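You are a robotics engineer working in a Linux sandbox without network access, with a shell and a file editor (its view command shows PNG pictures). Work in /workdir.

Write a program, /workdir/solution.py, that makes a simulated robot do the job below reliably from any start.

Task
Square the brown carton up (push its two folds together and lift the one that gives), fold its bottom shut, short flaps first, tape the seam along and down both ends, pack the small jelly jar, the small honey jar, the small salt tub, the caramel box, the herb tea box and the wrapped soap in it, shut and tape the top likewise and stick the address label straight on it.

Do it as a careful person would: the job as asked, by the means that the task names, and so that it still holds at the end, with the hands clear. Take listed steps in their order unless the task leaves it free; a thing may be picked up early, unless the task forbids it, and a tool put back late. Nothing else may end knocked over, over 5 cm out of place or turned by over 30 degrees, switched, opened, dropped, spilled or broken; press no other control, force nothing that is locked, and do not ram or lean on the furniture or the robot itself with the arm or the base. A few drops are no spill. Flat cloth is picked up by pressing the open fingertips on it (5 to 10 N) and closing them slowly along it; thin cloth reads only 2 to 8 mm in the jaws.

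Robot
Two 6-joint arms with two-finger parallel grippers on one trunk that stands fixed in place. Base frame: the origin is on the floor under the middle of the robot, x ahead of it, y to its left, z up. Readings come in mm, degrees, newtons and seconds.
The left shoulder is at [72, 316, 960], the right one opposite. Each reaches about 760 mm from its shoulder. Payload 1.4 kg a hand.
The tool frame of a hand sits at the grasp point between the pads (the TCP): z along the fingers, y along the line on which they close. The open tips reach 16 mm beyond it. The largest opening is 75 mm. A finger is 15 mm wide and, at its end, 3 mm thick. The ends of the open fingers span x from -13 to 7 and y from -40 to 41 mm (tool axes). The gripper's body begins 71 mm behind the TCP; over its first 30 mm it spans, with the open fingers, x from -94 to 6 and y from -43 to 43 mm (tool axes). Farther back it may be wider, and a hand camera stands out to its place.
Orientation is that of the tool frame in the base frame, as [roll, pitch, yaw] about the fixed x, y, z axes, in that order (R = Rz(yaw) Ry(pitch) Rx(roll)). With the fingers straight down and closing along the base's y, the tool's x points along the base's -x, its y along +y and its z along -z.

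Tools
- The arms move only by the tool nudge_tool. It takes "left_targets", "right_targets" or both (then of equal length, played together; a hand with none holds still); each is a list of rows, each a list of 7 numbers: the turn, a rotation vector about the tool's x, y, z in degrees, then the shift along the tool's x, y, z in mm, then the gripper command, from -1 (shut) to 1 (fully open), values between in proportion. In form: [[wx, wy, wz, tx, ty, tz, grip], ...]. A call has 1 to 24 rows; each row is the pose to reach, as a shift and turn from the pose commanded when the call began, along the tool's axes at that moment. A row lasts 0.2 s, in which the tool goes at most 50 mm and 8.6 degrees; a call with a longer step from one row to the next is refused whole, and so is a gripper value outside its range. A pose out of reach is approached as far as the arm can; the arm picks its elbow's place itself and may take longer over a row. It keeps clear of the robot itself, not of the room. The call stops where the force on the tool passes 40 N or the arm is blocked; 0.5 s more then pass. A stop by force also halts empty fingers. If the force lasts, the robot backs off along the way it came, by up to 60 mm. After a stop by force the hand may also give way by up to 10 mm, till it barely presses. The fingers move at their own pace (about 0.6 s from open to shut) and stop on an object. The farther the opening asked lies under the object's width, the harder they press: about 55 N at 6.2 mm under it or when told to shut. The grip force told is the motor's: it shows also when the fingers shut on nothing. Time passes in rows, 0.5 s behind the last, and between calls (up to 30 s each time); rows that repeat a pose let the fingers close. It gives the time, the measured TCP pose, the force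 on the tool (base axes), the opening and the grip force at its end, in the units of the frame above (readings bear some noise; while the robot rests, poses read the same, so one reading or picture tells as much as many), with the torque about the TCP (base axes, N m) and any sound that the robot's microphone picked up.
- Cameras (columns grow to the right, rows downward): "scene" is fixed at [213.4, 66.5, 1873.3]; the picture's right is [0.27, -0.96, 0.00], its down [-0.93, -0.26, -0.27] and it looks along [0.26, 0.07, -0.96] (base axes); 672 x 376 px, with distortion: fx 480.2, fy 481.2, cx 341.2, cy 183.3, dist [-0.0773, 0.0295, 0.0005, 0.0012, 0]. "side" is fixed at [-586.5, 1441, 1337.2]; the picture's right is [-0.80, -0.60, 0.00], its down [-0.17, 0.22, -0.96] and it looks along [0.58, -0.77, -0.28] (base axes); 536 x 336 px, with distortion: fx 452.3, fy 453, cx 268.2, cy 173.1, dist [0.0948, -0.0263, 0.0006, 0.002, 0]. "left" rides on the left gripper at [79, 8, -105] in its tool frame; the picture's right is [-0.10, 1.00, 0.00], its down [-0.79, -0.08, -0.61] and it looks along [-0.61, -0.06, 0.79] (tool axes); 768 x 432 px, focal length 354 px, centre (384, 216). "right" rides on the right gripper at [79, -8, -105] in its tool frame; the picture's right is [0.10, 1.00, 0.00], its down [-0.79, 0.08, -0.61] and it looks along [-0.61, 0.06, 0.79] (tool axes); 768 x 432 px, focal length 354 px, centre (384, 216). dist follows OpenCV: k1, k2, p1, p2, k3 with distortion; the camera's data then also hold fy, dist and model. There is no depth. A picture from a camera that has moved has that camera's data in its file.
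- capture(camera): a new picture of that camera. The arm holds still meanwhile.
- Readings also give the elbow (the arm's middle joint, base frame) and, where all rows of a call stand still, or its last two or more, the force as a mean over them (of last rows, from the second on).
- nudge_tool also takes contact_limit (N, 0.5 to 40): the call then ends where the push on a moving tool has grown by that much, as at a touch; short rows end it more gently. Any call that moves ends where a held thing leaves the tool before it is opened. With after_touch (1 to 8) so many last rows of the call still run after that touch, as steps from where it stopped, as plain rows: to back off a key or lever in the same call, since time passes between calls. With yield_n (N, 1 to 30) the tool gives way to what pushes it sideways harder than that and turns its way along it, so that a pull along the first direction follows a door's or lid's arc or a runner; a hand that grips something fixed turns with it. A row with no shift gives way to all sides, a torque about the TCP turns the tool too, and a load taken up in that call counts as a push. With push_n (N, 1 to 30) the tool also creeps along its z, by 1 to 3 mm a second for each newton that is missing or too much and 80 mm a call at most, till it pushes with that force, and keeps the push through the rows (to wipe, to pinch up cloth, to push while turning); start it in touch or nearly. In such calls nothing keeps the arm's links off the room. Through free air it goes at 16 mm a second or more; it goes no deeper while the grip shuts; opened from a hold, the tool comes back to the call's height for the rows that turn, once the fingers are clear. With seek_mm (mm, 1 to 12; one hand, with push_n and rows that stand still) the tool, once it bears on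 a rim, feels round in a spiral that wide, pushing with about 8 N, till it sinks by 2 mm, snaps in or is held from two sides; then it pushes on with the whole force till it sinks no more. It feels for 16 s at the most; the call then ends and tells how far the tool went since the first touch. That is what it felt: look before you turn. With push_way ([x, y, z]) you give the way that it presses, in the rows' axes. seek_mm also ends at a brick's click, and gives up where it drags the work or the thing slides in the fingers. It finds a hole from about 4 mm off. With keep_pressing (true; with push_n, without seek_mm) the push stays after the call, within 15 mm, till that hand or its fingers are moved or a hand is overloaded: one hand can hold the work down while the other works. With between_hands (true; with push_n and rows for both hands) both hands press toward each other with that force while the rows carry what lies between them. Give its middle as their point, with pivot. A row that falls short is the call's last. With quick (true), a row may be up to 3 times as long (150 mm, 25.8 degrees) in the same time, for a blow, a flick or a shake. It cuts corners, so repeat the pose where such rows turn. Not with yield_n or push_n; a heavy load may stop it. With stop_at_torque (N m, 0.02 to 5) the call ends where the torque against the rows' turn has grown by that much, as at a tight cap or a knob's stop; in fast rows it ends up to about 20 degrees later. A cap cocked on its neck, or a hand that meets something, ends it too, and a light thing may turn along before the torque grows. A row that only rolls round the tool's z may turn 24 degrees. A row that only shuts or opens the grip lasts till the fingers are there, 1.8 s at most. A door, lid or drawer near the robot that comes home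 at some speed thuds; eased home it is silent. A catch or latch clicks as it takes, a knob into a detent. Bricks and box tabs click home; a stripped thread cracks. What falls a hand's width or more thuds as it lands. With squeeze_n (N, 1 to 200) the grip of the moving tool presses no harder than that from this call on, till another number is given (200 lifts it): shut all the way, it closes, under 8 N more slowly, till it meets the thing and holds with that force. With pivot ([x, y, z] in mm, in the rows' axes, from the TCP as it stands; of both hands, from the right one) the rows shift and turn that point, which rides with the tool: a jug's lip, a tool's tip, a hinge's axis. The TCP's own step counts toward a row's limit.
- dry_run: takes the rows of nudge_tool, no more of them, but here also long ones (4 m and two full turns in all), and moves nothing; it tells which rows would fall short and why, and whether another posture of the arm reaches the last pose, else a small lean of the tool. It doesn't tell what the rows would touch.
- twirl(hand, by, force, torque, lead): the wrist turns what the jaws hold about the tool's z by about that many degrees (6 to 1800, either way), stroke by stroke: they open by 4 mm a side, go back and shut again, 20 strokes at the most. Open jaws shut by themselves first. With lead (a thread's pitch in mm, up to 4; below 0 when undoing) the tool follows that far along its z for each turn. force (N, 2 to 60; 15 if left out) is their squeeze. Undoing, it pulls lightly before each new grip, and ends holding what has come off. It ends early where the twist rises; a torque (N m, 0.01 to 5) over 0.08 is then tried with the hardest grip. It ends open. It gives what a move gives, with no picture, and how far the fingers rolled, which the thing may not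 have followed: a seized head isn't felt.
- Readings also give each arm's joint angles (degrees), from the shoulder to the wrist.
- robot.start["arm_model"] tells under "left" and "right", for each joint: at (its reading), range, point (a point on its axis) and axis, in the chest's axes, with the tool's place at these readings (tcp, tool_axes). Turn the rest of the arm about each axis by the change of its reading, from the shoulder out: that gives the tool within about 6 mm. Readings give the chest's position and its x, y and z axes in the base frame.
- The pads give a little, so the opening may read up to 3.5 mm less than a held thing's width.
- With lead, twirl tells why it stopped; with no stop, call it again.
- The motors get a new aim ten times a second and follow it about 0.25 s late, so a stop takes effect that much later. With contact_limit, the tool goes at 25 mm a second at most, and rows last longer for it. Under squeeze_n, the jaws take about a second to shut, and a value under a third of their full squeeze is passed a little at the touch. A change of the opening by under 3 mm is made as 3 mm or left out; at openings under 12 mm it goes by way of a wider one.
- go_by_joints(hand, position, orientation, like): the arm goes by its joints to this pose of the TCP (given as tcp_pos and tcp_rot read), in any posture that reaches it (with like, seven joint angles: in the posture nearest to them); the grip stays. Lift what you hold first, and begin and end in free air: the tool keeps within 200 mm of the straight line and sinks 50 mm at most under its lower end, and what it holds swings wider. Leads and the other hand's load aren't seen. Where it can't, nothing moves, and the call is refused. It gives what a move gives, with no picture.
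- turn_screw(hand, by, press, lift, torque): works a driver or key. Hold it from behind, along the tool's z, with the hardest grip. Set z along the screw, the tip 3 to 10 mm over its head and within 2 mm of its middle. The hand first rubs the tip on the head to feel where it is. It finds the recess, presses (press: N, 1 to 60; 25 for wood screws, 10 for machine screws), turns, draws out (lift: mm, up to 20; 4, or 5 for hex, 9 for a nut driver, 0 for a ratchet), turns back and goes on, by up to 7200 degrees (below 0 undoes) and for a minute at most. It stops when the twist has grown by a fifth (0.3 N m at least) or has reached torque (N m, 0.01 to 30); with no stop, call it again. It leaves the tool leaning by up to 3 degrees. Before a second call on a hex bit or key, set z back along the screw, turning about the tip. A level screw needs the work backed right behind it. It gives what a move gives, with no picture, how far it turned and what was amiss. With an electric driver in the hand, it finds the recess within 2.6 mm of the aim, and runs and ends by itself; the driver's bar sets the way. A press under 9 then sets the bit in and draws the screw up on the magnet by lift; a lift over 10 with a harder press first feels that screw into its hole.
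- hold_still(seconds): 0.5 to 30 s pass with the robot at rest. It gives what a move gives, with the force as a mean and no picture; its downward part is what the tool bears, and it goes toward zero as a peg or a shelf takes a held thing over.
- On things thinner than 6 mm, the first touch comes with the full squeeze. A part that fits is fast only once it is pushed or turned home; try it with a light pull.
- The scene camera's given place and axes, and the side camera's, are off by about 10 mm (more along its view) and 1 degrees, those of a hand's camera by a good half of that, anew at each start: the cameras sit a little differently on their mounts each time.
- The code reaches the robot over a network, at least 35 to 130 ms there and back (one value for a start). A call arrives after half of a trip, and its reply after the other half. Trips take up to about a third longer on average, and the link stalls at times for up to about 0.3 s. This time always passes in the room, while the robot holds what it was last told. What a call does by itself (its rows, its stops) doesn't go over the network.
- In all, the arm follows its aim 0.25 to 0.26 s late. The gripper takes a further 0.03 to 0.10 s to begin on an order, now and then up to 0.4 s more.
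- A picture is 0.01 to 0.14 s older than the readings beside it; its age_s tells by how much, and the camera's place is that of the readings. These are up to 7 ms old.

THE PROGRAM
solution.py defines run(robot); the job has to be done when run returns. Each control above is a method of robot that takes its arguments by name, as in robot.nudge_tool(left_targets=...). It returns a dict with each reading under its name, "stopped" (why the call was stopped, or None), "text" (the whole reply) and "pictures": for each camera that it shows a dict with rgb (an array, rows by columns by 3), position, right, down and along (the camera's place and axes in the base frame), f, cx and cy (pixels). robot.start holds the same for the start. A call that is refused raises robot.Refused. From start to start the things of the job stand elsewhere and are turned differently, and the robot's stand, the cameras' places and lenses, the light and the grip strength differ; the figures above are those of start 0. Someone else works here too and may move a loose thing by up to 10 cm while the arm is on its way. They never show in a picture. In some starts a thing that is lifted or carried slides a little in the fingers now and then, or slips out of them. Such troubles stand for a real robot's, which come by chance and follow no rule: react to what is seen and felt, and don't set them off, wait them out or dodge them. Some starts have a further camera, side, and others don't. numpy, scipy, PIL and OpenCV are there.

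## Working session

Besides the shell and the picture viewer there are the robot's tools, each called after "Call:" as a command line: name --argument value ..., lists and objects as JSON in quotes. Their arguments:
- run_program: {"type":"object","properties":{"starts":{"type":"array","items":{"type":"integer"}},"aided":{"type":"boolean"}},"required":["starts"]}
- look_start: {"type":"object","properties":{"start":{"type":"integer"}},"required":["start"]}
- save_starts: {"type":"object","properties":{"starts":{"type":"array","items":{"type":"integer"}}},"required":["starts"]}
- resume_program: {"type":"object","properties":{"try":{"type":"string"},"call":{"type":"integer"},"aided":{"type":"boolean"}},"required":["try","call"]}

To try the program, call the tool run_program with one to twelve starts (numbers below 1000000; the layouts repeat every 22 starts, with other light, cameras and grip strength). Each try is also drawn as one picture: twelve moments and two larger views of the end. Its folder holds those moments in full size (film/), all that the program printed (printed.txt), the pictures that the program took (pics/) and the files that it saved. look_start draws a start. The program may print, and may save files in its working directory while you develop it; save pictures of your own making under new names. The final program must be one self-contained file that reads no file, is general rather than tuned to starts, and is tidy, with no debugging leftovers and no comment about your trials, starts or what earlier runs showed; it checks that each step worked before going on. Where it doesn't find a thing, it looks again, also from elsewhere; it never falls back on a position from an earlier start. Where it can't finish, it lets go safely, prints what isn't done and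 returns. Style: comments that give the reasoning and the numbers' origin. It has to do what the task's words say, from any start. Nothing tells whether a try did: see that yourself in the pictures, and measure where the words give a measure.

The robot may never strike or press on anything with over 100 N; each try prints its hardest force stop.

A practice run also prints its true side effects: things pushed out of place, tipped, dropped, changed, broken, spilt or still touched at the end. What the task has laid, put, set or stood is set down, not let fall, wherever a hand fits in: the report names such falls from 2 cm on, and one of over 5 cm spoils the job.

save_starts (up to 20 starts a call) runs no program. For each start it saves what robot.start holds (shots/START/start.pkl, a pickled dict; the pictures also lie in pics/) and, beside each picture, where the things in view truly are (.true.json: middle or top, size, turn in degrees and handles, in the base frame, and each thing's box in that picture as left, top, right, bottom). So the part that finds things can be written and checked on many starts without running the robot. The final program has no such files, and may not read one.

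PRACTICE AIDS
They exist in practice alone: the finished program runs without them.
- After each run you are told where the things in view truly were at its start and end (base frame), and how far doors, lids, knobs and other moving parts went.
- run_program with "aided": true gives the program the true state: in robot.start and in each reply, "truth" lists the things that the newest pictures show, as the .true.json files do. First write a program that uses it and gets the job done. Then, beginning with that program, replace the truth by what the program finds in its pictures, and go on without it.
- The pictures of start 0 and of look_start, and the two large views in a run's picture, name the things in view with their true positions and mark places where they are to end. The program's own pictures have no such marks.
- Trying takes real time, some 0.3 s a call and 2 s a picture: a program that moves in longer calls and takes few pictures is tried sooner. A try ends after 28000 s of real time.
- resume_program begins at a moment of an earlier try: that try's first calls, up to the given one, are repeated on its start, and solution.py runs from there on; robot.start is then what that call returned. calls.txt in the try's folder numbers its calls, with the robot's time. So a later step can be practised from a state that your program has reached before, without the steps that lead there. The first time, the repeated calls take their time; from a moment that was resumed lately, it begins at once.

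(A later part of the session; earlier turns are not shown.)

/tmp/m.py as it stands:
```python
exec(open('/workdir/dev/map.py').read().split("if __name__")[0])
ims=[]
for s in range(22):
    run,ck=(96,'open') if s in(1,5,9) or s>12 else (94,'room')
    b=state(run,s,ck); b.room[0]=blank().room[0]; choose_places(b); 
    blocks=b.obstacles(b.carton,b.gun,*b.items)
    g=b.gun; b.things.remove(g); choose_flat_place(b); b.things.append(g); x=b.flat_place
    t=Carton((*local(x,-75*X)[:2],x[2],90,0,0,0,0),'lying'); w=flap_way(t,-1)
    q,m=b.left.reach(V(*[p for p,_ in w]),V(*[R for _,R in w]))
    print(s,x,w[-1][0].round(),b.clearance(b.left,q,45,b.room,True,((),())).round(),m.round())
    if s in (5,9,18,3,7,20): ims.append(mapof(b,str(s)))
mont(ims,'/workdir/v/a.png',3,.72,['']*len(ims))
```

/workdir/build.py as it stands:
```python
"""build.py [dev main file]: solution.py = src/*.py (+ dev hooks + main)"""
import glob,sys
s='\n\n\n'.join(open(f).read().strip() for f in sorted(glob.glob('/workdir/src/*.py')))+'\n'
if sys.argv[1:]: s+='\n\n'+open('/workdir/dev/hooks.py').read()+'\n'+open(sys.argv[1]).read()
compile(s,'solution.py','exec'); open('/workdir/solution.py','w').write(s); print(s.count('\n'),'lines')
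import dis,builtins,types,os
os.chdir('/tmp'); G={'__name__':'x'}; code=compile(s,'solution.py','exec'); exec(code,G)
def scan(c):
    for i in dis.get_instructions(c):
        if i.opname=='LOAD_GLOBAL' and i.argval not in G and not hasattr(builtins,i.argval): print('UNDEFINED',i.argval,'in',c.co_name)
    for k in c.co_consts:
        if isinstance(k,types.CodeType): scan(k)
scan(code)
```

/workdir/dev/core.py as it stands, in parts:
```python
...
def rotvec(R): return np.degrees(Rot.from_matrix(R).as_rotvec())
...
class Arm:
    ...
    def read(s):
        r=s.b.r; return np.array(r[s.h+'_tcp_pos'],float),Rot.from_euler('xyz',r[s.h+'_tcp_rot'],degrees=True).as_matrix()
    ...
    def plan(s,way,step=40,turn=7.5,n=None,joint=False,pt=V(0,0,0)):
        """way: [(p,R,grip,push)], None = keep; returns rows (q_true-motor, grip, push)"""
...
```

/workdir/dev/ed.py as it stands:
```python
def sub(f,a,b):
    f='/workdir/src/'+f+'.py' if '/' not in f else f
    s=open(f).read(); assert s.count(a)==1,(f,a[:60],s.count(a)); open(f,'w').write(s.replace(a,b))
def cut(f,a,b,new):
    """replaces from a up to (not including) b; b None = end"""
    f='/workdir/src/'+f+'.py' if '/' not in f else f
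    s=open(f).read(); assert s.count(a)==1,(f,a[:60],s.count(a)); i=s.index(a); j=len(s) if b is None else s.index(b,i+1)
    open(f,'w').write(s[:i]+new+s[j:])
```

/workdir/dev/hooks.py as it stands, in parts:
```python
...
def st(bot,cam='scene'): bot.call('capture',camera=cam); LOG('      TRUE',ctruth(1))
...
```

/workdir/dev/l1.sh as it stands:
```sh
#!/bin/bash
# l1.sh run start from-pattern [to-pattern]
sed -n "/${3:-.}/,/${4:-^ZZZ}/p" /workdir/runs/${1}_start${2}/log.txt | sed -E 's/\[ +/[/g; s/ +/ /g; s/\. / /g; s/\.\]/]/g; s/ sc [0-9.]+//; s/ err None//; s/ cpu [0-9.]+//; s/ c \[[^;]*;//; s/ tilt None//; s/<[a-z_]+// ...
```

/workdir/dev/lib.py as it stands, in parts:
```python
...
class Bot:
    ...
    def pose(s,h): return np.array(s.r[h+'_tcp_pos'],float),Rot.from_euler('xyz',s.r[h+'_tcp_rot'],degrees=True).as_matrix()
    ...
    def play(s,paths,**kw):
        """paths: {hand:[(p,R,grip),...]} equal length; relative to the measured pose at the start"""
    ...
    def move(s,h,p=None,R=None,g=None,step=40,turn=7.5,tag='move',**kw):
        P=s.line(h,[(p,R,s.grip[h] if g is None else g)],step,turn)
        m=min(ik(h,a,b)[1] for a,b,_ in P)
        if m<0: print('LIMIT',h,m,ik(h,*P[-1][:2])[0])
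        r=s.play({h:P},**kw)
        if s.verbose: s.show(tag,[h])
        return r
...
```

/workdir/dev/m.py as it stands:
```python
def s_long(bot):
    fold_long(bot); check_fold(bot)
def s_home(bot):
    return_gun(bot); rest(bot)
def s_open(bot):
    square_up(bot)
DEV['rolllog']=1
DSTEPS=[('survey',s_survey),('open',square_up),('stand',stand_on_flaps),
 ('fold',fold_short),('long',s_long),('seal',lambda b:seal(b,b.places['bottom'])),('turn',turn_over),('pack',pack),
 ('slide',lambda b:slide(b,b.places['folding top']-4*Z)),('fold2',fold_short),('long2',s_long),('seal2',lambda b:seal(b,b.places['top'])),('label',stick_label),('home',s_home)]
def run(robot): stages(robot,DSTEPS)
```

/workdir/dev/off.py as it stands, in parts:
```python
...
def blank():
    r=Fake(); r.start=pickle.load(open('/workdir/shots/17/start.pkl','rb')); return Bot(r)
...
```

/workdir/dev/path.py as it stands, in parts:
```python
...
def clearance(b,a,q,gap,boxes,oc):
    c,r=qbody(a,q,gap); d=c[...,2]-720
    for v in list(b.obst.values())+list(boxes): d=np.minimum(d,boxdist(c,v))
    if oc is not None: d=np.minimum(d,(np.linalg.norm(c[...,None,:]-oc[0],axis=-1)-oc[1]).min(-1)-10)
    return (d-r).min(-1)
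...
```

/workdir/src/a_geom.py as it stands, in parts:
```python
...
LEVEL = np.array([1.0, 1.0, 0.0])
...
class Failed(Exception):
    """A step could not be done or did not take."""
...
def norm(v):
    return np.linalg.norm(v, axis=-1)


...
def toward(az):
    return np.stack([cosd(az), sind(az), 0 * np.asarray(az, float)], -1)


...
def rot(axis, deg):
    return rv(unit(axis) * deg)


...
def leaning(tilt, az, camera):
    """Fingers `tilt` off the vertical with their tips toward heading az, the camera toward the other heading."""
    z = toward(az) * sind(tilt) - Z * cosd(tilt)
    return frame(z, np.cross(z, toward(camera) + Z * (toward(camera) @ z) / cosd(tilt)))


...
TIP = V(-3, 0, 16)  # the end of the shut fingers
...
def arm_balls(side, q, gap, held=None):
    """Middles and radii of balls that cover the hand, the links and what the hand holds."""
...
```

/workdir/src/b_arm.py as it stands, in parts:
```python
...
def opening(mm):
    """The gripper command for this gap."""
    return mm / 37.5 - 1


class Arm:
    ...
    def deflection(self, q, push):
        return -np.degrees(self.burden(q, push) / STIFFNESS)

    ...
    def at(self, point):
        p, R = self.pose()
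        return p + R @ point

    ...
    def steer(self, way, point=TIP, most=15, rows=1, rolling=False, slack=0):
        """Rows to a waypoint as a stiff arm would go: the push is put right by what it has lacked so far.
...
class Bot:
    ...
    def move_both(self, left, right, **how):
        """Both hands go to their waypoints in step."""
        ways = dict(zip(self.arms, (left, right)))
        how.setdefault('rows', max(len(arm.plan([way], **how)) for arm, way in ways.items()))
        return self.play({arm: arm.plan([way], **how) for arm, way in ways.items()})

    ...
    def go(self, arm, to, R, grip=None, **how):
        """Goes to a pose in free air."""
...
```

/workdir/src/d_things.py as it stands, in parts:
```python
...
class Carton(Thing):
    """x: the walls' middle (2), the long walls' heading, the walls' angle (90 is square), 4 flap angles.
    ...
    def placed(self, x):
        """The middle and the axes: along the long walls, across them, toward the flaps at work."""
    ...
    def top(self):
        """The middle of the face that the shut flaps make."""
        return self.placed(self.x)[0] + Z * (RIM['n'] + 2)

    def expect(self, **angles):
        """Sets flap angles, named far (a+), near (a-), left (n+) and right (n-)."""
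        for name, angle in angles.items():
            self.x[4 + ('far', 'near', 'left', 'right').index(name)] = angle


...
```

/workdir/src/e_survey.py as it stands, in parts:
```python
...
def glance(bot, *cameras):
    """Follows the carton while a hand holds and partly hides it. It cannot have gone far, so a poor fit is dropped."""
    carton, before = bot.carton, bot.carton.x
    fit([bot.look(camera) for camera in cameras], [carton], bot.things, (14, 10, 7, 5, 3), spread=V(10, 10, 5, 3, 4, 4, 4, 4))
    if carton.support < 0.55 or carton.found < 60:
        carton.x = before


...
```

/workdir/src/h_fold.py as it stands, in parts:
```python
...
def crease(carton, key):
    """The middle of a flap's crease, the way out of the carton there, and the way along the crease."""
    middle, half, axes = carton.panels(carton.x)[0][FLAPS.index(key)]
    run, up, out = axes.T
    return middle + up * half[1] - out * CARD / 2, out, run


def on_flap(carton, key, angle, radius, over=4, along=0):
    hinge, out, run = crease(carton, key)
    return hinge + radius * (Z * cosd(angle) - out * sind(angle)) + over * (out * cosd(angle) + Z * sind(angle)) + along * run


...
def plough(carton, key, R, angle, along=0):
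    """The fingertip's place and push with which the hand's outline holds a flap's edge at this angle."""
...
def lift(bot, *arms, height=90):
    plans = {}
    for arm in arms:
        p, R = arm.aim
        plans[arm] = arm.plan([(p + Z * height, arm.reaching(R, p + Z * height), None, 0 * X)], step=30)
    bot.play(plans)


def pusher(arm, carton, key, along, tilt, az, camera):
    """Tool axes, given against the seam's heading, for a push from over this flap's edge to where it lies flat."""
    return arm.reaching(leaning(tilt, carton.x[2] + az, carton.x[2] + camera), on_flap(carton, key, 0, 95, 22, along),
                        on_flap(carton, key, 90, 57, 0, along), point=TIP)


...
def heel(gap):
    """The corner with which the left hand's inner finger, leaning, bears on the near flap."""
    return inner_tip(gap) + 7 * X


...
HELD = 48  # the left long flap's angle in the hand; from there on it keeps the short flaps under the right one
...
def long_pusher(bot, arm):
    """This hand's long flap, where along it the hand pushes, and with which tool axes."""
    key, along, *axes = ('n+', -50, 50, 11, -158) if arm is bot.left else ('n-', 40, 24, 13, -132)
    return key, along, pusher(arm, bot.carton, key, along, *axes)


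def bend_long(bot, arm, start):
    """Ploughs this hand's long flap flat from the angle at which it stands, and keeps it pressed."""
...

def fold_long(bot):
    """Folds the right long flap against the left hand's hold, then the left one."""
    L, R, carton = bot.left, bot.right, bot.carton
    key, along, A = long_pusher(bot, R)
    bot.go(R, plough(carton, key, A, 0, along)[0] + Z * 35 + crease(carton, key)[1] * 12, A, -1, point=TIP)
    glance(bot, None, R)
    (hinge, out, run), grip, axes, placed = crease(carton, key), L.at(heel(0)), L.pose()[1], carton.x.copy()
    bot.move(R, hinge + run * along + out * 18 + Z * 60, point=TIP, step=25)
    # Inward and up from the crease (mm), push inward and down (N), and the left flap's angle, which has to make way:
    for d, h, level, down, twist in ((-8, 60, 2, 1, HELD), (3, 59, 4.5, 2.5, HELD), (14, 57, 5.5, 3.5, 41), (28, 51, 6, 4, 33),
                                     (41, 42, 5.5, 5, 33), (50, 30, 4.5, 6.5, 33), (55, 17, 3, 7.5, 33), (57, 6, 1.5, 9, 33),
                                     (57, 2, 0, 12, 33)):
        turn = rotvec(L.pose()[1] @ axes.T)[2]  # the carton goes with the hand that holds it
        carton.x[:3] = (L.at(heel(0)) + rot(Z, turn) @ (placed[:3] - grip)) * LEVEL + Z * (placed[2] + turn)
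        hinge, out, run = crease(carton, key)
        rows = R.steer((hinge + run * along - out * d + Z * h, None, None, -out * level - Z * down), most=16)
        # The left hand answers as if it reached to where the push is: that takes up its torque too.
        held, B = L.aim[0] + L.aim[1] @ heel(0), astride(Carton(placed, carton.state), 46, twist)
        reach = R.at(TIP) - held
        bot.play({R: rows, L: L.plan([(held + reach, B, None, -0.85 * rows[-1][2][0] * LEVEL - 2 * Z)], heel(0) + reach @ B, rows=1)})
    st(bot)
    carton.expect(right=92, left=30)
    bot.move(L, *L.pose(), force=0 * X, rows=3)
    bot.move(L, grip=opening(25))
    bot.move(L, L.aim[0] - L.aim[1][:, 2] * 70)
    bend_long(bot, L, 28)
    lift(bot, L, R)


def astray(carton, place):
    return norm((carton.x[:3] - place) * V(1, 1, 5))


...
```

```bash
cd /workdir; export OMP_NUM_THREADS=1; cat > /tmp/e.py <<'E'
exec(open('/workdir/dev/ed.py').read())
f='src/h_fold.py'
cut(f,"def fold_long(bot):","def astray",'''def sweep_right(bot):
    """Folds the right long flap against the left hand's hold on the other one. Tells whether it went down."""
    L, R, carton = bot.left, bot.right, bot.carton
    key, along, A = long_pusher(bot, R)
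    bot.go(R, plough(carton, key, A, 0, along)[0] + Z * 35 + crease(carton, key)[1] * 12, A, -1, point=TIP)
    glance(bot, None, R)
    (hinge, out, run), placed = crease(carton, key), carton.x.copy()
    grip, axes, held, B = L.at(heel(0)), L.pose()[1], L.aim[0] + L.aim[1] @ heel(0), L.aim[1]
    bot.move(R, hinge + run * along + out * 18 + Z * 60, point=TIP, step=25)
    # Inward and up from the crease (mm), push inward and down (N), and the left flap's angle, which has to make way:
    for d, h, level, down, twist in ((-8, 60, 2, 1, HELD), (3, 59, 4.5, 2.5, HELD), (14, 57, 5.5, 3.5, 41), (28, 51, 6, 4, 33),
                                     (41, 42, 5.5, 5, 33), (50, 30, 4.5, 6.5, 33), (55, 17, 3, 7.5, 33), (57, 6, 1.5, 9, 33),
                                     (57, 2, 0, 12, 33)):
        turn = rotvec(L.pose()[1] @ axes.T)[2]  # the carton goes with the hand that holds it
        carton.x[:3] = (L.at(heel(0)) + rot(Z, turn) @ (placed[:3] - grip)) * LEVEL + Z * (placed[2] + turn)
        hinge, out, run = crease(carton, key)
        rows = R.steer((hinge + run * along - out * d + Z * h, None, None, -out * level - Z * down), most=16)
        # The left hand answers as if it reached to where the push is: that takes up its torque too.
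        C, reach = rot(toward(placed[2]), twist - HELD) @ B, R.at(TIP) - held
        bot.play({R: rows, L: L.plan([(held + reach, C, None, -0.85 * rows[-1][2][0] * LEVEL - 2 * Z)], heel(0) + reach @ C, rows=1)})
        if norm(R.pose()[0] - R.aim[0]) > 36:
            break
    st(bot)
    if R.at(TIP)[2] < carton.top[2] + 16:
        return True
    bot.move_both((held, rot(toward(placed[2]), 9) @ B, None, -4 * Z), (R.at(heel(0)) + out * 30 + Z * 30, None, None, 0 * X),
                  point=heel(0), rows=5)
    bot.move(L, held, B, point=heel(0))
    return False


def fold_long(bot):
    L, R, carton = bot.left, bot.right, bot.carton
    if not any(sweep_right(bot) for _ in range(3)):
        raise Failed('the right long flap did not fold')
    carton.expect(right=92, left=30)
    bot.move(L, *L.pose(), force=0 * X, rows=3)
    bot.move(L, grip=opening(25))
    bot.move(L, L.aim[0] - L.aim[1][:, 2] * 70)
    bend_long(bot, L, 28)
    lift(bot, L, R)


''')
E
python3 /tmp/e.py; python3 build.py dev/m.py; cat src/k_pack.py src/l_label.py src/z_run.py
```

```text
2938 lines
# =====================================================================================
# Packing. The hand has to go 12 cm down between the standing flaps. Each arm fills the row along its own
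# long wall, with its camera outside that flap. The ends of a row are reached by setting the item down
# tilted: let go, it settles outward. The low soap needs the whole hand inside.
# =====================================================================================
FLOOR = 8.0  # the top of the shut flaps
# Each item's place along the seam and left of it, and the camera's heading against the seam.
CELLS = {'jelly jar': (76, 42, 90), 'honey jar': (-72, 42, 90), 'salt tub': (2, 46, 90),
         'caramel box': (-72, -42, -90), 'herb tea box': (70, -42, -90), 'soap': (0, -30, 180)}


def climb(x, steps, merit):
    """Improves x by these steps, one or two at a time, for as long as merit(rows of x) grows."""
    moves = np.r_[np.zeros((1, len(x))), np.diag(steps), -np.diag(steps)]
    moves = np.unique((moves[:, None] + moves).reshape(-1, len(x)), axis=0)
    best = -np.inf
    while (merits := merit(x + moves)).max() > best + 0.01:
        x, best = x + moves[merits.argmax()], merits.max()
    return x, best


def lining(bot):
    """What the hand may meet in the carton."""
    walls, flaps, _ = bot.carton.panels(bot.carton.x)
    return walls + flaps + [block(local(bot.carton.x, (a, n, FLOOR + size[2] / 2)), size / 2, rot(Z, bot.carton.x[2]))
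                            for a, n, size in bot.packed]


def stowing(bot, arm, item, lean, width):
    """The best way to stand the item near its cell: its merit, the place, and the pinch and tool axes at release."""
    carton, blocks, cell = bot.carton, lining(bot), V(*CELLS[item.name])

    def poses(x):  # x: place (2), the camera's heading, the tilt of the item's top (2), the height of release
        tilt = np.c_[x[:, 3:5], 0 * x[:, 0]] @ rot(Z, carton.x[2]).T + 1e-6 * X
        T, edge = rv(np.cross(Z, tilt)), unit(tilt) * width / 2
        foot = local(carton.x, np.c_[x[:, :2], FLOOR + abs(x[:, 5])])
        pinch = foot + edge + np.einsum('kij,kj->ki', T, Z * (item.size[2] - DEPTH) - edge)
        return foot, pinch, T @ rv(Z * (carton.x[2] + x[:, 2:3] + 180)) @ tool(lean)

    def merit(x):
        foot, pinch, Rs = poses(x)
        hand = bot.rate(arm, (pinch - Rs @ PINCH)[:, None], Rs[:, None], width + 8, blocks, 8, False, ((), ()), 2)
        tilt = norm(x[:, 3:5])
        return hand + 2 * np.minimum(distance(foot + Z * 20, blocks) - item.size[0] / 2, 4) - 0.25 * norm(x[:, :2] - cell[:2]) \
            - abs(x[:, 2] - cell[2]) * (0.02 if item.round else 0.2) - 0.1 * tilt - 2 * np.maximum(tilt - 22, 0) \
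            - 0.3 * abs(x[:, 5]) - 3 * np.maximum(abs(x[:, 5]) - 12, 0)

    starts = [np.r_[cell, -cell[0] / 4, across, 4] for across in (-10, 0, 10)]
    x, best = max((climb(x, (2, 2, 5, 2, 2, 2), merit) for x in starts), key=lambda found: found[1])
    DEV['x'] = x
    return (best, x[:2], *(part[0] for part in poses(x[None])[1:]))


def way_out(bot, arm, item, pinch, R, gap):
    """Poses from the release up to where the item clears the flaps. The hand leans as its reach requires."""
    ways, blocks = [(pinch, R), (pinch - R[:, 2] * 20, R)], lining(bot)
    shifts, turns = grid((-7, 0, 7), (-7, 0, 7), [22]), grid((-5, 0, 5), (-5, 0, 5), [0])
    shifts, turns = np.repeat(shifts, 9, 0), np.tile(turns, (9, 1))
    while ways[-1][0][2] < bot.carton.top[2] + FLAP + item.size[2]:
        ps, Rs = ways[-1][0] + shifts, rv(turns) @ ways[-1][1]
        merit = bot.rate(arm, (ps - Rs @ PINCH)[:, None], Rs[:, None], gap, blocks, 15, False, ((), ()))
        i = (merit - 0.1 * norm(shifts * LEVEL) - 0.1 * norm(turns)).argmax()
        ways.append((ps[i], Rs[i]))
    return ways


def stow(bot, item):
    arm, carton, rated = hand_for(bot, item), bot.carton, {}

    def merit(R):
        key = round(np.degrees(np.arcsin(-R[2, 0]))), round(width_in(item, R))
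        if key not in rated:
            rated[key] = stowing(bot, arm, item, *key)[0]
        return rated[key]

    def merits():
        Rs = grips(item)
        Rs = Rs[abs(Rs[:, 2, 0]) < sind(25)]
        return Rs, rate_grips(bot, arm, item, Rs, item.p), V(*map(merit, Rs))

    def choose():
        Rs, taking, placing = merits()
        return Rs[(taking + placing).argmax()]

    def way_in():
        R = item.grasp[0]
        width = width_in(item, R)
        m, place, pinch, R = stowing(bot, arm, item, np.degrees(np.arcsin(-R[2, 0])), width)
        LOG('   stow', item.name, round(m), DEV['x'])
        return place, way_out(bot, arm, item, pinch, R, width + 8)[::-1]

    if merits()[1].max() < 22:  # the steep hand doesn't get at it where it stands
        set_aside(bot, item, packing_zone(bot))
    take(bot, arm, item, choose)
    width = width_in(item, item.grasp[0])
    hover(bot, carton, lambda: {arm: way_in()[1][0]}, None, PINCH, [bot.other(arm)])
    place, ways = way_in()
    if arm.gap > width - 8:
        bot.play({arm: arm.plan(ways, PINCH, step=16)})
    short = arm.at(PINCH)[2] - ways[-1][0][2]
    LOG('   short', round(short), 'gap', arm.gap)
    arm.load = arm.held = item.holder = None
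    bot.play({arm: arm.plan([(None, None, opening(width + 9))])}, squeeze_n=200)
    bot.play({arm: arm.plan(ways[-2::-1], PINCH, step=25)})
    bot.packed.append((*place, item.size))
    it(bot)


def packing_zone(bot):
    return [block(local(bot.carton.x, 0 * X), (150, 130, 99), rot(Z, bot.carton.x[2]))]


def pack(bot):
    bot.packed = []
    for name in CELLS:
        item = next(item for item in bot.items if item.name == name)
        while (first := easiest(bot, [item])) is not item:
            set_aside(bot, first, packing_zone(bot) + [block(item.p, (70, 70, 99))])
        watch(bot, bot.other(hand_for(bot, item)))
        stow(bot, item)
    watch(bot, *bot.arms)
# =====================================================================================
# The label. It is taken by the end that overhangs its feeder, and laid along one long flap as the instructions show.
# =====================================================================================
FREE = 99.0  # its length beyond the fingertips
SAG = 13.0  # how much steeper than the fingers it hangs
SPOT = V(0, 33, 0)  # its middle on the carton's top


def label_axes(az, lean, side):
    return frame(toward(az) * cosd(lean) - Z * sind(lean), side * Z)


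def take_label(bot):
    """Takes the label over the carton. Tells on which side of the hand its face is."""
    L, label, carton = bot.left, bot.label, bot.carton

    def way(lean, side):
        p, d = local(label.x, (57 - FREE, 0, label.height)), toward(label.x[2])
        return V(p - d * 28 + Z * 8, p - d * 18, p, p + d * 15 + Z * 60, p + d * 15 + Z * 110), label_axes(label.x[2], lean, side)

    def merit(lean, side):
        ps, R = way(lean, side)
        return bot.rate(L, (ps - R @ TIP)[None], R, 36, bot.obstacles(label))[0] - 0.3 * lean

    for _ in range(3):
        lean, side = max(((lean, side) for lean in range(15, 46, 5) for side in (1, -1)), key=lambda choice: merit(*choice))
        hover(bot, label, lambda: {L: (way(lean, side)[0][0], way(lean, side)[1])}, opening(36), TIP)
        ps, R = way(lean, side)
        bot.play({L: L.plan([(p, R) for p in ps[1:3]], TIP, step=10)})
        bot.play({L: L.plan([(None, None, -1)])}, squeeze_n=200)
        bot.play({L: L.plan([(p,) for p in ps[3:]], TIP, step=12)})
        L.held = V(*[(*(TIP + V(x, 0, z)), 22) for x in (-20, 20) for z in (20, 50, 80)])
        hover(bot, carton, lambda: {L: (over_label(carton, 30 + SAG) + Z * 25, label_axes(carton.x[2], 30, side))}, None, TIP,
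              [bot.right])
        total, count = sightings([bot.look()], white, local(label.x, label.probes()[0][0]))
        LOG('   feeder', total.sum(), count.sum())
        if total.sum() <= 0.3 * count.sum():
            return side
        L.held = None
    raise Failed('the label did not come off its feeder')


def on_top(carton, along, left=0, up=0):
    """A point given from the middle of the label's place."""
    return carton.top + rot(Z, carton.x[2]) @ (SPOT + V(along, left, up))


def over_label(carton, slope):
    """The fingertips' place when the label's far end is on its spot and the label rises from there at this slope."""
    return on_top(carton, 57 - FREE * cosd(slope), up=3 + FREE * sind(slope))


def lay_label(bot, side):
    """The far end touches first. From then on the fingers come down round it, so that the label neither drags nor buckles.

    The right fingertips hold it while the left ones slip off.
    """
    L, R, carton = bot.left, bot.right, bot.carton
    lt(bot, 'scene', 'right')
    bot.play({L: L.plan([(over_label(carton, slope), label_axes(carton.x[2], 30, side)) for slope in (30 + SAG, 35, 26, 17, 9, 2)],
                        TIP, rows=3)})
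    L.held = None
    A = R.reaching(leaning(30, carton.x[2] + 120, carton.x[2] - 60), on_top(carton, 40), on_top(carton, 40, up=35), point=TIP)
    bot.go(R, on_top(carton, 40, up=35), A, -1, point=TIP)
    bot.play({R: R.plan([(on_top(carton, 40), None, None, -2 * Z), (None, None, None, -8 * Z)], TIP, rows=3)})
    bot.move(L, over_label(carton, 2) + Z * 6, grip=opening(14), point=TIP, rows=3)
    bot.move(L, over_label(carton, 2) + Z * 8 - toward(carton.x[2]) * 45, point=TIP, step=8)
    lift(bot, L, R, height=30)
    lt(bot, 'scene', 'left')


def rub_label(bot, side):
    """Rubs the label on in lines as wide as a finger. That would drag the carton, so the right hand weighs it down."""
    L, R, carton = bot.left, bot.right, bot.carton
    A, drag, spot = label_axes(carton.x[2], 45, side), -2 * toward(carton.x[2]), on_top(carton, 75, -75)
    bot.move(R, spot + Z * 25, R.reaching(R.aim[1], spot, point=TIP), point=TIP)
    bot.play({R: R.plan([(spot, None, None, -2 * Z), (None, None, None, -18 * Z)], TIP, rows=3)})
    spot = R.at(TIP)
    for left in (0, 15, -15, 30, -30):
        bot.move(L, on_top(carton, 52, left, 18), A, -1, point=TIP)
        bot.play({L: L.plan([(on_top(carton, 52, left, 1), A, None, -Z), (None, None, None, -5 * Z)]
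                            + [(on_top(carton, along, left, 1), None, None, drag - 5 * Z) for along in (25, 0, -25, -52)]
                            + [(on_top(carton, -58, left, 18), None, None, 0 * X)], TIP, rows=2)})
        if norm(R.at(TIP) - spot) > 10:
            break
    lift(bot, L, R, height=40)
    watch(bot, L, R)
    lt(bot, 'scene', 'left', 'right')


def stick_label(bot):
    shove(bot, bot.places['top'], 60)
    side = take_label(bot)
    lay_label(bot, side)
    rub_label(bot, side)
    follow(bot, bot.carton, None, *bot.arms)
    stuck = Label(bot.carton.top[2] - TABLE)
    seen = stuck.confirm([bot.look(camera) for camera in (None, *bot.arms)], [], on_top(bot.carton, 0) * LEVEL + Z * bot.carton.x[2])
    LOG('   label', seen, stuck.support, stuck.x - bot.carton.x[:3])
    if not seen or abs(stuck.x[2] - bot.carton.x[2]) > 8:
        raise Failed('the label does not lie straight on the carton')
# =====================================================================================
# The job
# =====================================================================================
def shut_bottom(bot):
    stand_on_flaps(bot)
    fold(bot)


def shut_top(bot):
    slide(bot, bot.places['folding top'] - 4 * Z)
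    fold(bot)


STEPS = (('finding the things', lambda bot: survey(bot, look_round(bot))),
         ('squaring the carton up', square_up),
         ('folding its bottom shut', shut_bottom),
         ('taping the bottom', lambda bot: seal(bot, bot.places['bottom'])),
         ('turning the carton over', turn_over),
         ('packing it', pack),
         ('folding its top shut', shut_top),
         ('taping the top', lambda bot: seal(bot, bot.places['top'])),
         ('sticking the label on', stick_label),
         ('putting the tape gun back', return_gun))


def let_go_of_all(bot):
    """Ends all pushes, sets down what the hands hold, and draws them off whatever they touch."""
    bot.move_both(*[(*arm.pose(), None, 0 * X) for arm in bot.arms], rows=4)
    for arm in bot.arms:
        if arm.held is not None and arm.load:
            if bot.gun not in bot.things and arm is bot.right:
                put_gun(bot)
            else:
                put_aside(bot, arm, packing_zone(bot))
        else:
            bot.move(arm, grip=max(arm.grip, opening(30)))
            back = arm.aim[0] - arm.aim[1][:, 2] * 60
            bot.move(arm, back, arm.reaching(arm.aim[1], back), step=20)


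def attempt(bot, step):
    """Runs a step, and tells what kept it from being done."""
    try:
        step(bot)
    except (Failed, bot.robot.Refused) as trouble:
        return str(trouble)


def run(robot):
    bot = Bot(robot)
    for i, (_, step) in enumerate(STEPS):
        if trouble := attempt(bot, step):
            print(f'Stopped: {trouble}. Not done: ' + ', '.join(name for name, _ in STEPS[i:]) + '.')
            attempt(bot, let_go_of_all)
            attempt(bot, return_gun)
            break
    attempt(bot, rest)
```

Call:
resume_program --try "097_start9" --call 211 --aided true

```text
start 9: the program ran to its end; ended at 348 s after 49 calls; force stops 0; side effects: parcel front bottom is still touched; picture: runs/099_start9/film.png
truly, at the start (base frame, mm): brown carton middle [477.0, 170.0, 722.0], turned -54.0 degrees; small jelly jar middle [419.0, 429.0, 751.0], turned -41.0 degrees; brown carton inside top [441.0, 144.0, 798.0], turned -54.0 degrees; small honey jar middle [410.0, 520.0, 751.0], turned 40.0 degrees; small salt tub middle [551.0, 598.0, 750.0], turned -99.0 degrees; caramel box middle [364.0, 2.0, 750.0], turned -71.0 degrees; herb tea box middle [366.0, -135.0, 752.0], turned -157.0 degrees; wrapped soap middle [386.0, -399.0, 737.0], turned -124.0 degrees; address label middle [563.0, 470.0, 795.0], turned -73.0 degrees; brown carton front bottom flap middle [405.0, 119.0, 722.0], turned to 0.0 degrees (shut 90.0, open 0.0); brown carton left bottom flap middle [388.0, 149.0, 728.0], turned to 0.0 degrees (shut 90.0, open 0.0); brown carton back bottom flap middle [493.0, -3.0, 731.0], turned to 0.0 degrees (shut 90.0, open 0.0); brown carton right bottom flap middle [516.0, -29.0, 724.0], turned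 to -0.0 degrees (shut 90.0, open 0.0); brown carton left wall middle [457.0, 199.0, 728.0], turned to 2.0 degrees (shut 90.0, open 0.0); brown carton back wall middle [565.0, 49.0, 731.0], turned to 178.0 degrees (shut 90.0, open 0.0); brown carton left top flap middle [526.0, 249.0, 728.0], turned to 0.0 degrees (shut 90.0, open 0.0)
truly, at the end (base frame, mm): brown carton middle [406.0, -104.0, 846.0], turned -26.0 degrees; small jelly jar middle [419.0, 429.0, 751.0], turned -41.0 degrees; brown carton inside top [440.0, -35.0, 891.0], turned -26.0 degrees; small honey jar middle [410.0, 520.0, 751.0], turned 40.0 degrees; small salt tub middle [551.0, 598.0, 750.0], turned -99.0 degrees; caramel box middle [490.0, -323.0, 750.0], turned -71.0 degrees; herb tea box middle [386.0, -260.0, 752.0], turned -156.0 degrees; wrapped soap middle [386.0, -399.0, 737.0], turned -124.0 degrees; address label middle [563.0, 470.0, 795.0], turned -73.0 degrees; brown carton front bottom flap middle [423.0, -70.0, 897.0], turned to 90.3 degrees (shut 90.0, open 0.0); brown carton right bottom flap middle [510.0, -67.0, 893.0], turned to 90.0 degrees (shut 90.0, open 0.0); brown carton back bottom flap middle [471.0, 16.0, 931.0], turned to 27.3 degrees (shut 90.0, open 0.0); brown carton left bottom flap middle [376.0, -5.0, 893.0], turned to 90.0 degrees (shut 90.0, open 0.0); brown carton right wall middle [543.0, -85.0, 846.0], turned to 87.5 degrees (shut 90.0, open 0.0); brown carton back wall middle [479.0, 31.0, 846.0], turned to 92.5 degrees (shut 90.0, open 0.0); brown carton left wall middle [342.0, 13.0, 846.0], turned to 87.5 degrees (shut 90.0, open 0.0)
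truly, parts that move: brown carton front bottom flap turns from 90 (shut) to 0 (open) degrees: 0 at the start, -0.3 to 90.3 on the way, 90.3 at the end; brown carton left bottom flap turns from 90 (shut) to 0 (open) degrees: 0 at the start, -1.7 to 117.1 on the way, 90 at the end; brown carton back bottom flap turns from 90 (shut) to 0 (open) degrees: 0 at the start, -0.9 to 55.7 on the way, 27.3 at the end; brown carton right bottom flap turns from 90 (shut) to 0 (open) degrees: -0 at the start, -0 to 127.9 on the way, 90 at the end; brown carton left wall turns from 90 (shut) to 0 (open) degrees: 2 at the start, 2 to 90.8 on the way, 87.5 at the end; brown carton back wall turns from 90 (shut) to 0 (open) degrees: 178 at the start, 89.2 to 178 on the way, 92.5 at the end; brown carton left top flap turns from 90 (shut) to 0 (open) degrees: 0 at the start, 0 to 0.5 on the way, 0.4 at the end; brown carton right wall turns from 90 (shut) to 0 (open) degrees: 90.6 at the start, 87 to 90.8 on the way, 87.5 at the end
FAILED long Failed('the left arm was stopped on its way')
```

```bash
cd /workdir; dev/l1.sh 099 9 "CKPT long" | head -56
```

```text
CKPT long call 211 t 299
#212 go | r [420 -135 991] e[1 0 -4] f[0.2 -0.2 0.6] g0
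 glance [454 -37 -32 87 90 89 50 1] moved 9 sup 0.91/144 cin [451, -39, 891] yaw -32.0; bb=49 lb=94 rb=89 bw=93 lw=87
#215 sweep_right<> | r [437 -136 958] e[0 -1 1] f[1.3 -0.1 -3.1] g0
#216 sweep_right<> | r [442 -125 956] e[1 2 -1] f[0.9 1.7 -0.7] g0 | l [428 62 903] e[1 -3 3] f[1.2 -3.6 -3.4] g4
#217 sweep_right<> | r [447 -116 954] e[4 2 -2] f[1.2 3.4 -0.9] g0 | l [428 63 901] e[0 -2 2] f[-0.6 -4.1 -2.6] g5
#218 sweep_right<> | r [451 -110 953] e[3 -2 -1] f[0.8 4.5 -0.9] g0 | l [429 67 902] e[1 1 2] f[-7.1 2.2 1.6] g4
#219 sweep_right<> | r [457 -95 949] e[1 -3 1] f[0.8 5.3 -1.9] g0 | l [431 71 902] e[2 4 2] f[-8.5 3.3 3.3] g4
#220 sweep_right<> | r [465 -82 940] e[-1 -4 1] f[0.4 5.3 -3.2] g0 | l [431 71 902] e[2 4 2] f[-7 1.2 2.4] g4
#221 sweep_right<> | r [471 -72 926] e[1 -1 -1] f[0.7 5.2 -4.9] g0 | l [430 70 902] e[2 3 2] f[-4.4 -1.5 0.8] g4
#222 sweep_right<> | r [474 -67 918] e[0 -1 3] f[0.6 4.1 -8.4] g0 | l [430 69 902] e[1 3 2] f[-1.9 -1.9 -0.3] g4
#223 sweep_right<> | r [475 -65 903] e[1 1 0] f[-0.3 2.7 -10.2] g0 | l [430 68 902] e[1 1 2] f[-0.9 -1.2 -0.7] g4
#224 sweep_right<> | r [475 -64 903] e[1 3 4] f[-0.6 1.2 -14.7] g0 | l [431 69 902] e[2 2 2] f[-0.4 0.1 -0.5] g3
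 TRUE cin [454, -33, 891] yaw -31.0; bb=36 fb=90 lb=90 rb=90 bw=93 lw=87 rw=87
#226 fold_long | l [431 70 901] e[0 0 -1] f[-0.5 0.4 0.8] g3
#227 fold_long | l [433 74 907] e[2 5 5] f[-0.9 -0.3 0.4] g25
#228 fold_long | l [375 74 944] e[1 -1 2] f[-2.1 0.5 1.5] g25
 ! 229 left hand : row 10 (row 10: the arm would meet the other arm; short by 3.0 mm and 0.0 degrees)
#229 go | l [443 46 991] e[0 0 0] f[1.4 -0.9 -1.5] g0 CLEAR-1
#230 go | l [445 45 989] e[-1 0 1] f[1.4 -0.8 -1.6] g0 CLEAR-1
 anchored [0.5 0.2 0.4 -0.6 0.6 0.4] 318
#232 bend_long | l [447 49 957] e[-1 1 0] f[1.8 -0.9 -2.2] g0
 ! 233 left hand : row 1 (row 1: the arm would meet the other arm; short by 26.0 mm and 2.0 degrees)
#233 bend_long | l [446 48 953] e[0 0 0] f[0.8 -0.6 -1.4] g0 CLEAR-1
 ! 234 left hand : row 1 (row 1: the arm would meet the other arm; short by 32.0 mm and 4.0 degrees)
#234 bend_long | l [446 48 953] e[0 0 0] f[0.8 -0.5 -1.4] g0 CLEAR-4
 ! 235 left hand : row 1 (row 1: the arm would meet the other arm; short by 38.0 mm and 4.0 degrees)
#235 bend_long | l [446 48 953] e[0 0 0] f[0.9 -0.6 -1.5] g0 CLEAR-2
 ! 236 left hand : row 1 (row 1: the arm would meet the other arm; short by 44.0 mm and 4.0 degrees)
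#236 bend_long | l [446 48 952] e[0 0 0] f[0.9 -0.6 -1.5] g0 CLEAR4
 ! 237 left hand : row 1 (row 1: the arm would meet the other arm; short by 32.0 mm and 3.0 degrees)
#237 bend_long | l [446 48 952] e[0 0 0] f[1 -0.7 -1.7] g0
 ! 238 left hand : row 2 (row 2: the arm would meet the other arm; short by 14.0 mm and 1.0 degrees)
#238 bend_long | l [441 39 927] e[0 0 0] f[1.4 -3.5 -6.4] g0
#239 bend_long | l [435 60 910] e[-6 20 -16] f[-0.8 -1.7 -8.8] g0
 TRUE cin [446, -41, 891] yaw -30.0; bb=36 fb=90 lb=90 rb=90 bw=93 lw=87 rw=87
#241 lift | l [441 43 1017] e[0 3 0] f[-1.9 0.8 2.2] g0 CLEAR-6 | r [474 -67 989] e[0 0 0] f[0 -0.4 -0.3] g0
#242 go | l [304 233 989] e[-3 0 2] f[0 -0.1 -1 ] g75
 anchored [-1.2 -1.6 0.8 0.8 -0.7 -0.6] 330
#244 go | r [306 -233 987] e[-1 0 0] f[0.3 0.4 0 ] g75
 recognise on flaps [0.57, 0.48, 0.59] [451 -36 -27 82 88 88 31 57]
#248 go | r [460 -78 968] e[-1 2 1] f[0.1 -0.3 -0.3] g0
#249 bend_long | r [460 -77 938] e[-1 2 -2] f[1 -0.2 -1 ] g0
#250 bend_long | r [462 -74 935] e[-1 0 0] f[1 0.2 -1.4] g0
#251 bend_long | r [466 -70 925] e[1 0 -3] f[0.7 0.7 -1.7] g0
#252 bend_long | r [468 -67 921] e[1 0 0] f[0.8 0.9 -3.4] g0
#253 bend_long | r [469 -65 913] e[0 0 -1] f[0.6 0.5 -4.9] g0
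#254 bend_long | r [469 -64 906] e[0 -1 -1] f[0 -0.2 -4.3] g0
#255 bend_long | r [469 -64 902] e[0 -2 3] f[0.3 -0.4 -5.5] g0
#256 bend_long | r [470 -63 902] e[1 0 3] f[0.6 0.2 -12.4] g0
 TRUE cin [440, -35, 891] yaw -26.0; bb=27 fb=90 lb=90 rb=90 bw=92 lw=88 rw=88
 ! 258 left hand : row 7 (row 7: the arm would meet the other arm; short by 17.0 mm and 3.0 degrees)
#258 go | l [427 82 983] e[0 0 0] f[1.3 -0.3 -0.8] g0 CLEAR-14
 ! 259 left hand : row 2 (row 2: the arm would meet the other arm; short by 12.0 mm and 3.0 degrees)
#259 go | l [439 44 986] e[0 0 0] f[0.9 -0.3 -0.5] g0 CLEAR-14
 ! 260 left hand : row 1 (row 1: the arm would meet the other arm; short by 11.0 mm and 2.0 degrees)
```

```bash
cd /workdir; export OMP_NUM_THREADS=1; cat > /tmp/m.py <<'E'
exec(open('/workdir/dev/off.py').read())
b=blank(); L,R=b.arms
places=[((454,-33,-31),'on flaps'),((480,-45,-32),'on flaps'),((430,-85,-36),'on flaps'),((500,-60,-28),'on flaps'),((500,-55,-32),'upright'),((520,-40,-26),'upright'),((450,-105,-36),'upright'),((480,-75,-40),'upright')]
def Lballs(c,al,ax):
    b.carton=c; A=pusher(L,c,'n+',al,*ax); out=[]; ms=[]
    ws=[(plough(c,'n+',A,28,al)[0]+Z*35,0*X)]+[plough(c,'n+',A,an,al) for an in(30,55,75,92)]
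    for p,f in ws+[(ws[-1][0],-10*Z)]:
        q,m=L.reach(p-A@TIP,A); ms.append(m)
        out+=[arm_balls(-1,q,0),arm_balls(-1,q+L.deflection(q,(f,TIP)),0)]
    return [np.concatenate(p) for p in zip(*out)],min(ms),min(b.clearance(L,L.reach(p-A@TIP,A)[0],0,b.room,True,((),())) for p,_ in ws)
def test(al,ax,cands):
    res=[]
    LB=[Lballs(Carton((*x,90,0,0,0,0),s),al,ax) for x,s in places]
    print('L',al,ax,[(round(l[1]),round(l[2])) for l in LB])
    for t,az,cam,along in cands:
        cl=[];mg=[]
        for (x,s),(lb,_,_) in zip(places,LB):
            c=Carton((*x,90,0,0,0,0),s); p=on_flap(c,'n-',90,57,0,along); A=leaning(t,x[2]+az,x[2]+cam)
            q,m=R.reach(p-A@TIP,A); mg.append(m)
            cl.append(min((norm(mm[:,None]-lb[0])-rr[:,None]-lb[1]).min() for mm,rr in (arm_balls(1,q,0),arm_balls(1,q+R.deflection(q,(-10*Z,TIP)),0))))
        res.append((min(min(cl),45)+min(min(mg),12),(t,az,cam,along),np.round(cl),np.round(mg)))
    for r in res[:2]+sorted(res,key=lambda r:-r[0])[:10]: print(*r)
cands=[(20,10,-146,40),(24,13,-132,40)]+[(t,az,cam,40) for t in(15,25,35,45) for az in (20,40,60,80,100) for cam in(-170,-150,-130,-110,-90,-70)]
test(-50,(50,11,-158),cands)
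test(-65,(50,0,-170),cands)
E
python3 /tmp/m.py
```

```text
L -50 (50, 11, -158) [(55, 86), (62, 87), (60, 71), (60, 87), (62, 87), (64, 87), (62, 87), (60, 87)]
29.127497458887785 (20, 10, -146, 40) [25. 25. 24. 25. 23. 22. 23. 24.] [23. 16. 31. 10. 24.  7. 45. 37.]
15.614518516988838 (24, 13, -132, 40) [8. 8. 9. 7. 5. 4. 6. 6.] [29. 24. 36. 20. 31. 18. 51. 42.]
57 (25, 60, -150, 40) [48. 49. 49. 49. 48. 48. 48. 48.] [47. 44. 52. 36. 48. 35. 65. 61.]
57 (25, 80, -170, 40) [51. 50. 51. 51. 51. 51. 50. 50.] [45. 42. 50. 33. 46. 30. 63. 61.]
57 (25, 80, -150, 40) [61. 62. 62. 62. 61. 61. 61. 61.] [44. 40. 49. 30. 43. 27. 61. 58.]
57 (25, 80, -130, 40) [55. 56. 56. 56. 55. 55. 55. 55.] [43. 38. 48. 29. 43. 27. 61. 57.]
57 (25, 80, -110, 40) [52. 52. 52. 52. 51. 51. 52. 51.] [43. 39. 48. 30. 44. 29. 61. 57.]
57 (25, 100, -170, 40) [54. 55. 54. 55. 54. 54. 53. 54.] [37. 33. 43. 18. 35. 13. 54. 53.]
57 (35, 60, -170, 40) [47. 48. 47. 48. 47. 47. 46. 46.] [66. 63. 60. 56. 66. 55. 55. 64.]
57 (35, 60, -150, 40) [48. 48. 48. 48. 47. 48. 48. 47.] [64. 60. 62. 54. 64. 53. 57. 66.]
57 (35, 80, -170, 40) [63. 64. 63. 64. 63. 63. 63. 63.] [62. 58. 64. 49. 60. 46. 61. 68.]
57 (35, 80, -150, 40) [65. 65. 65. 65. 65. 65. 65. 65.] [60. 55. 64. 47. 58. 44. 62. 70.]
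L -65 (50, 0, -170) [(50, 86), (56, 87), (54, 73), (63, 87), (56, 87), (58, 87), (55, 87), (55, 87)]
42.159778771897905 (20, 10, -146, 40) [36. 37. 36. 37. 35. 36. 35. 35.] [23. 16. 31. 10. 24.  7. 45. 37.]
32.015033729837896 (24, 13, -132, 40) [24. 23. 25. 23. 21. 20. 24. 23.] [29. 24. 36. 20. 31. 18. 51. 42.]
57 (25, 40, -150, 40) [51. 52. 52. 52. 51. 51. 51. 51.] [44. 42. 49. 36. 47. 35. 64. 58.]
57 (25, 60, -170, 40) [50. 50. 50. 50. 50. 51. 51. 48.] [48. 46. 53. 39. 51. 37. 67. 63.]
57 (25, 60, -150, 40) [63. 63. 63. 63. 62. 62. 62. 62.] [47. 44. 52. 36. 48. 35. 65. 61.]
57 (25, 60, -130, 40) [57. 57. 57. 57. 56. 56. 56. 56.] [46. 42. 51. 36. 47. 34. 65. 59.]
57 (25, 60, -110, 40) [54. 54. 54. 54. 53. 53. 53. 53.] [46. 42. 51. 36. 47. 35. 65. 59.]
57 (25, 80, -170, 40) [59. 59. 59. 60. 59. 59. 58. 58.] [45. 42. 50. 33. 46. 30. 63. 61.]
57 (25, 80, -150, 40) [76. 76. 76. 76. 75. 75. 76. 75.] [44. 40. 49. 30. 43. 27. 61. 58.]
57 (25, 80, -130, 40) [69. 69. 70. 70. 69. 69. 69. 69.] [43. 38. 48. 29. 43. 27. 61. 57.]
57 (25, 80, -110, 40) [66. 66. 66. 66. 65. 65. 65. 65.] [43. 39. 48. 30. 44. 29. 61. 57.]
57 (25, 80, -90, 40) [46. 46. 46. 46. 46. 46. 45. 46.] [44. 41. 49. 34. 46. 32. 62. 59.]
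```

```bash
cd /workdir; export OMP_NUM_THREADS=1; cat > /tmp/e.py <<'E'
exec(open('/workdir/dev/ed.py').read())
f='src/h_fold.py'
sub(f,"('n+', -50, 50, 11, -158) if arm is bot.left else ('n-', 40, 24, 13, -132)","('n+', -52, 50, 8, -160) if arm is bot.left else ('n-', 40, 28, 70, -150)")
sub(f,"and with which tool axes.","and the tool axes that leave the other hand room.")
sub(f,'''    key, along, A = long_pusher(bot, R)
    bot.go(R, plough(carton, key, A, 0, along)''','''    key, along, _ = long_pusher(bot, R)
    A = pusher(R, carton, key, along, 24, 13, -132)  # not leaning into the push
    bot.go(R, plough(carton, key, A, 0, along)''')
sub(f,'''    bot.move(L, *L.pose(), force=0 * X, rows=3)
''','''    bot.move(R, R.at(TIP), long_pusher(bot, R)[2], force=-10 * Z, point=TIP)
    bot.move(L, *L.pose(), force=0 * X, rows=3)
''')
E
python3 /tmp/e.py; python3 build.py dev/m.py
```

```text
2940 lines
```

Call:
resume_program --try "097_start9" --call 211 --aided true

```text
start 9: the program ran to its end; ended at 679 s after 286 calls; force stops 0; side effects: none; picture: runs/100_start9/film.png
truly, at the start (base frame, mm): brown carton middle [477.0, 170.0, 722.0], turned -54.0 degrees; small jelly jar middle [419.0, 429.0, 751.0], turned -41.0 degrees; brown carton inside top [441.0, 144.0, 798.0], turned -54.0 degrees; small honey jar middle [410.0, 520.0, 751.0], turned 40.0 degrees; small salt tub middle [551.0, 598.0, 750.0], turned -99.0 degrees; caramel box middle [364.0, 2.0, 750.0], turned -71.0 degrees; herb tea box middle [366.0, -135.0, 752.0], turned -157.0 degrees; wrapped soap middle [386.0, -399.0, 737.0], turned -124.0 degrees; address label middle [563.0, 470.0, 795.0], turned -73.0 degrees; brown carton front bottom flap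 middle [405.0, 119.0, 722.0], turned to 0.0 degrees (shut 90.0, open 0.0); brown carton left bottom flap middle [388.0, 149.0, 728.0], turned to 0.0 degrees (shut 90.0, open 0.0); brown carton back bottom flap middle [493.0, -3.0, 731.0], turned to 0.0 degrees (shut 90.0, open 0.0); brown carton right bottom flap middle [516.0, -29.0, 724.0], turned to -0.0 degrees (shut 90.0, open 0.0); brown carton left wall middle [457.0, 199.0, 728.0], turned to 2.0 degrees (shut 90.0, open 0.0); brown carton back wall middle [565.0, 49.0, 731.0], turned to 178.0 degrees (shut 90.0, open 0.0); brown carton left top flap middle [526.0, 249.0, 728.0], turned to 0.0 degrees (shut 90.0, open 0.0)
truly, at the end (base frame, mm): brown carton middle [551.0, -133.0, 846.0], turned -22.0 degrees; small jelly jar middle [419.0, 429.0, 751.0], turned -41.0 degrees; brown carton inside top [580.0, -62.0, 891.0], turned -22.0 degrees; small honey jar middle [410.0, 520.0, 751.0], turned 40.0 degrees; small salt tub middle [551.0, 598.0, 750.0], turned -99.0 degrees; caramel box middle [490.0, -323.0, 750.0], turned -71.0 degrees; herb tea box middle [386.0, -260.0, 752.0], turned -156.0 degrees; wrapped soap middle [386.0, -399.0, 737.0], turned -124.0 degrees; address label middle [563.0, 470.0, 795.0], turned -73.0 degrees; brown carton left bottom flap middle [514.0, -37.0, 893.0], turned to 89.9 degrees (shut 90.0, open 0.0); brown carton front bottom flap middle [565.0, -98.0, 897.0], turned to 90.1 degrees (shut 90.0, open 0.0); brown carton left wall middle [479.0, -22.0, 846.0], turned to 87.5 degrees (shut 90.0, open 0.0); brown carton front top flap middle [551.0, -133.0, 758.0], turned to 0.1 degrees (shut 90.0, open 0.0); brown carton left top flap middle [479.0, -22.0, 762.0],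 turned to 0.4 degrees (shut 90.0, open 0.0); brown carton back bottom flap middle [600.0, -29.0, 897.0], turned to 90.2 degrees (shut 90.0, open 0.0); brown carton right bottom flap middle [651.0, -89.0, 893.0], turned to 89.9 degrees (shut 90.0, open 0.0)
truly, parts that move: brown carton front bottom flap turns from 90 (shut) to 0 (open) degrees: 0 at the start, -0.3 to 90.4 on the way, 90.1 at the end; brown carton left bottom flap turns from 90 (shut) to 0 (open) degrees: 0 at the start, 0 to 94.1 on the way, 89.9 at the end; brown carton back bottom flap turns from 90 (shut) to 0 (open) degrees: 0 at the start, 0 to 90.3 on the way, 90.2 at the end; brown carton right bottom flap turns from 90 (shut) to 0 (open) degrees: -0 at the start, -0 to 90.1 on the way, 89.9 at the end; brown carton left wall turns from 90 (shut) to 0 (open) degrees: 2 at the start, 2 to 87.5 on the way, 87.5 at the end; brown carton back wall turns from 90 (shut) to 0 (open) degrees: 178 at the start, 92.5 to 178 on the way, 92.5 at the end; brown carton left top flap turns from 90 (shut) to 0 (open) degrees: 0 at the start, 0 to 0.4 on the way, 0.4 at the end; brown carton back top flap turns from 90 (shut) to 0 (open) degrees: 0.3 at the start, -1.3 to 1.7 on the way, 0.4 at the end
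FAILED seal Failed('the carton could not be pushed into place')
```

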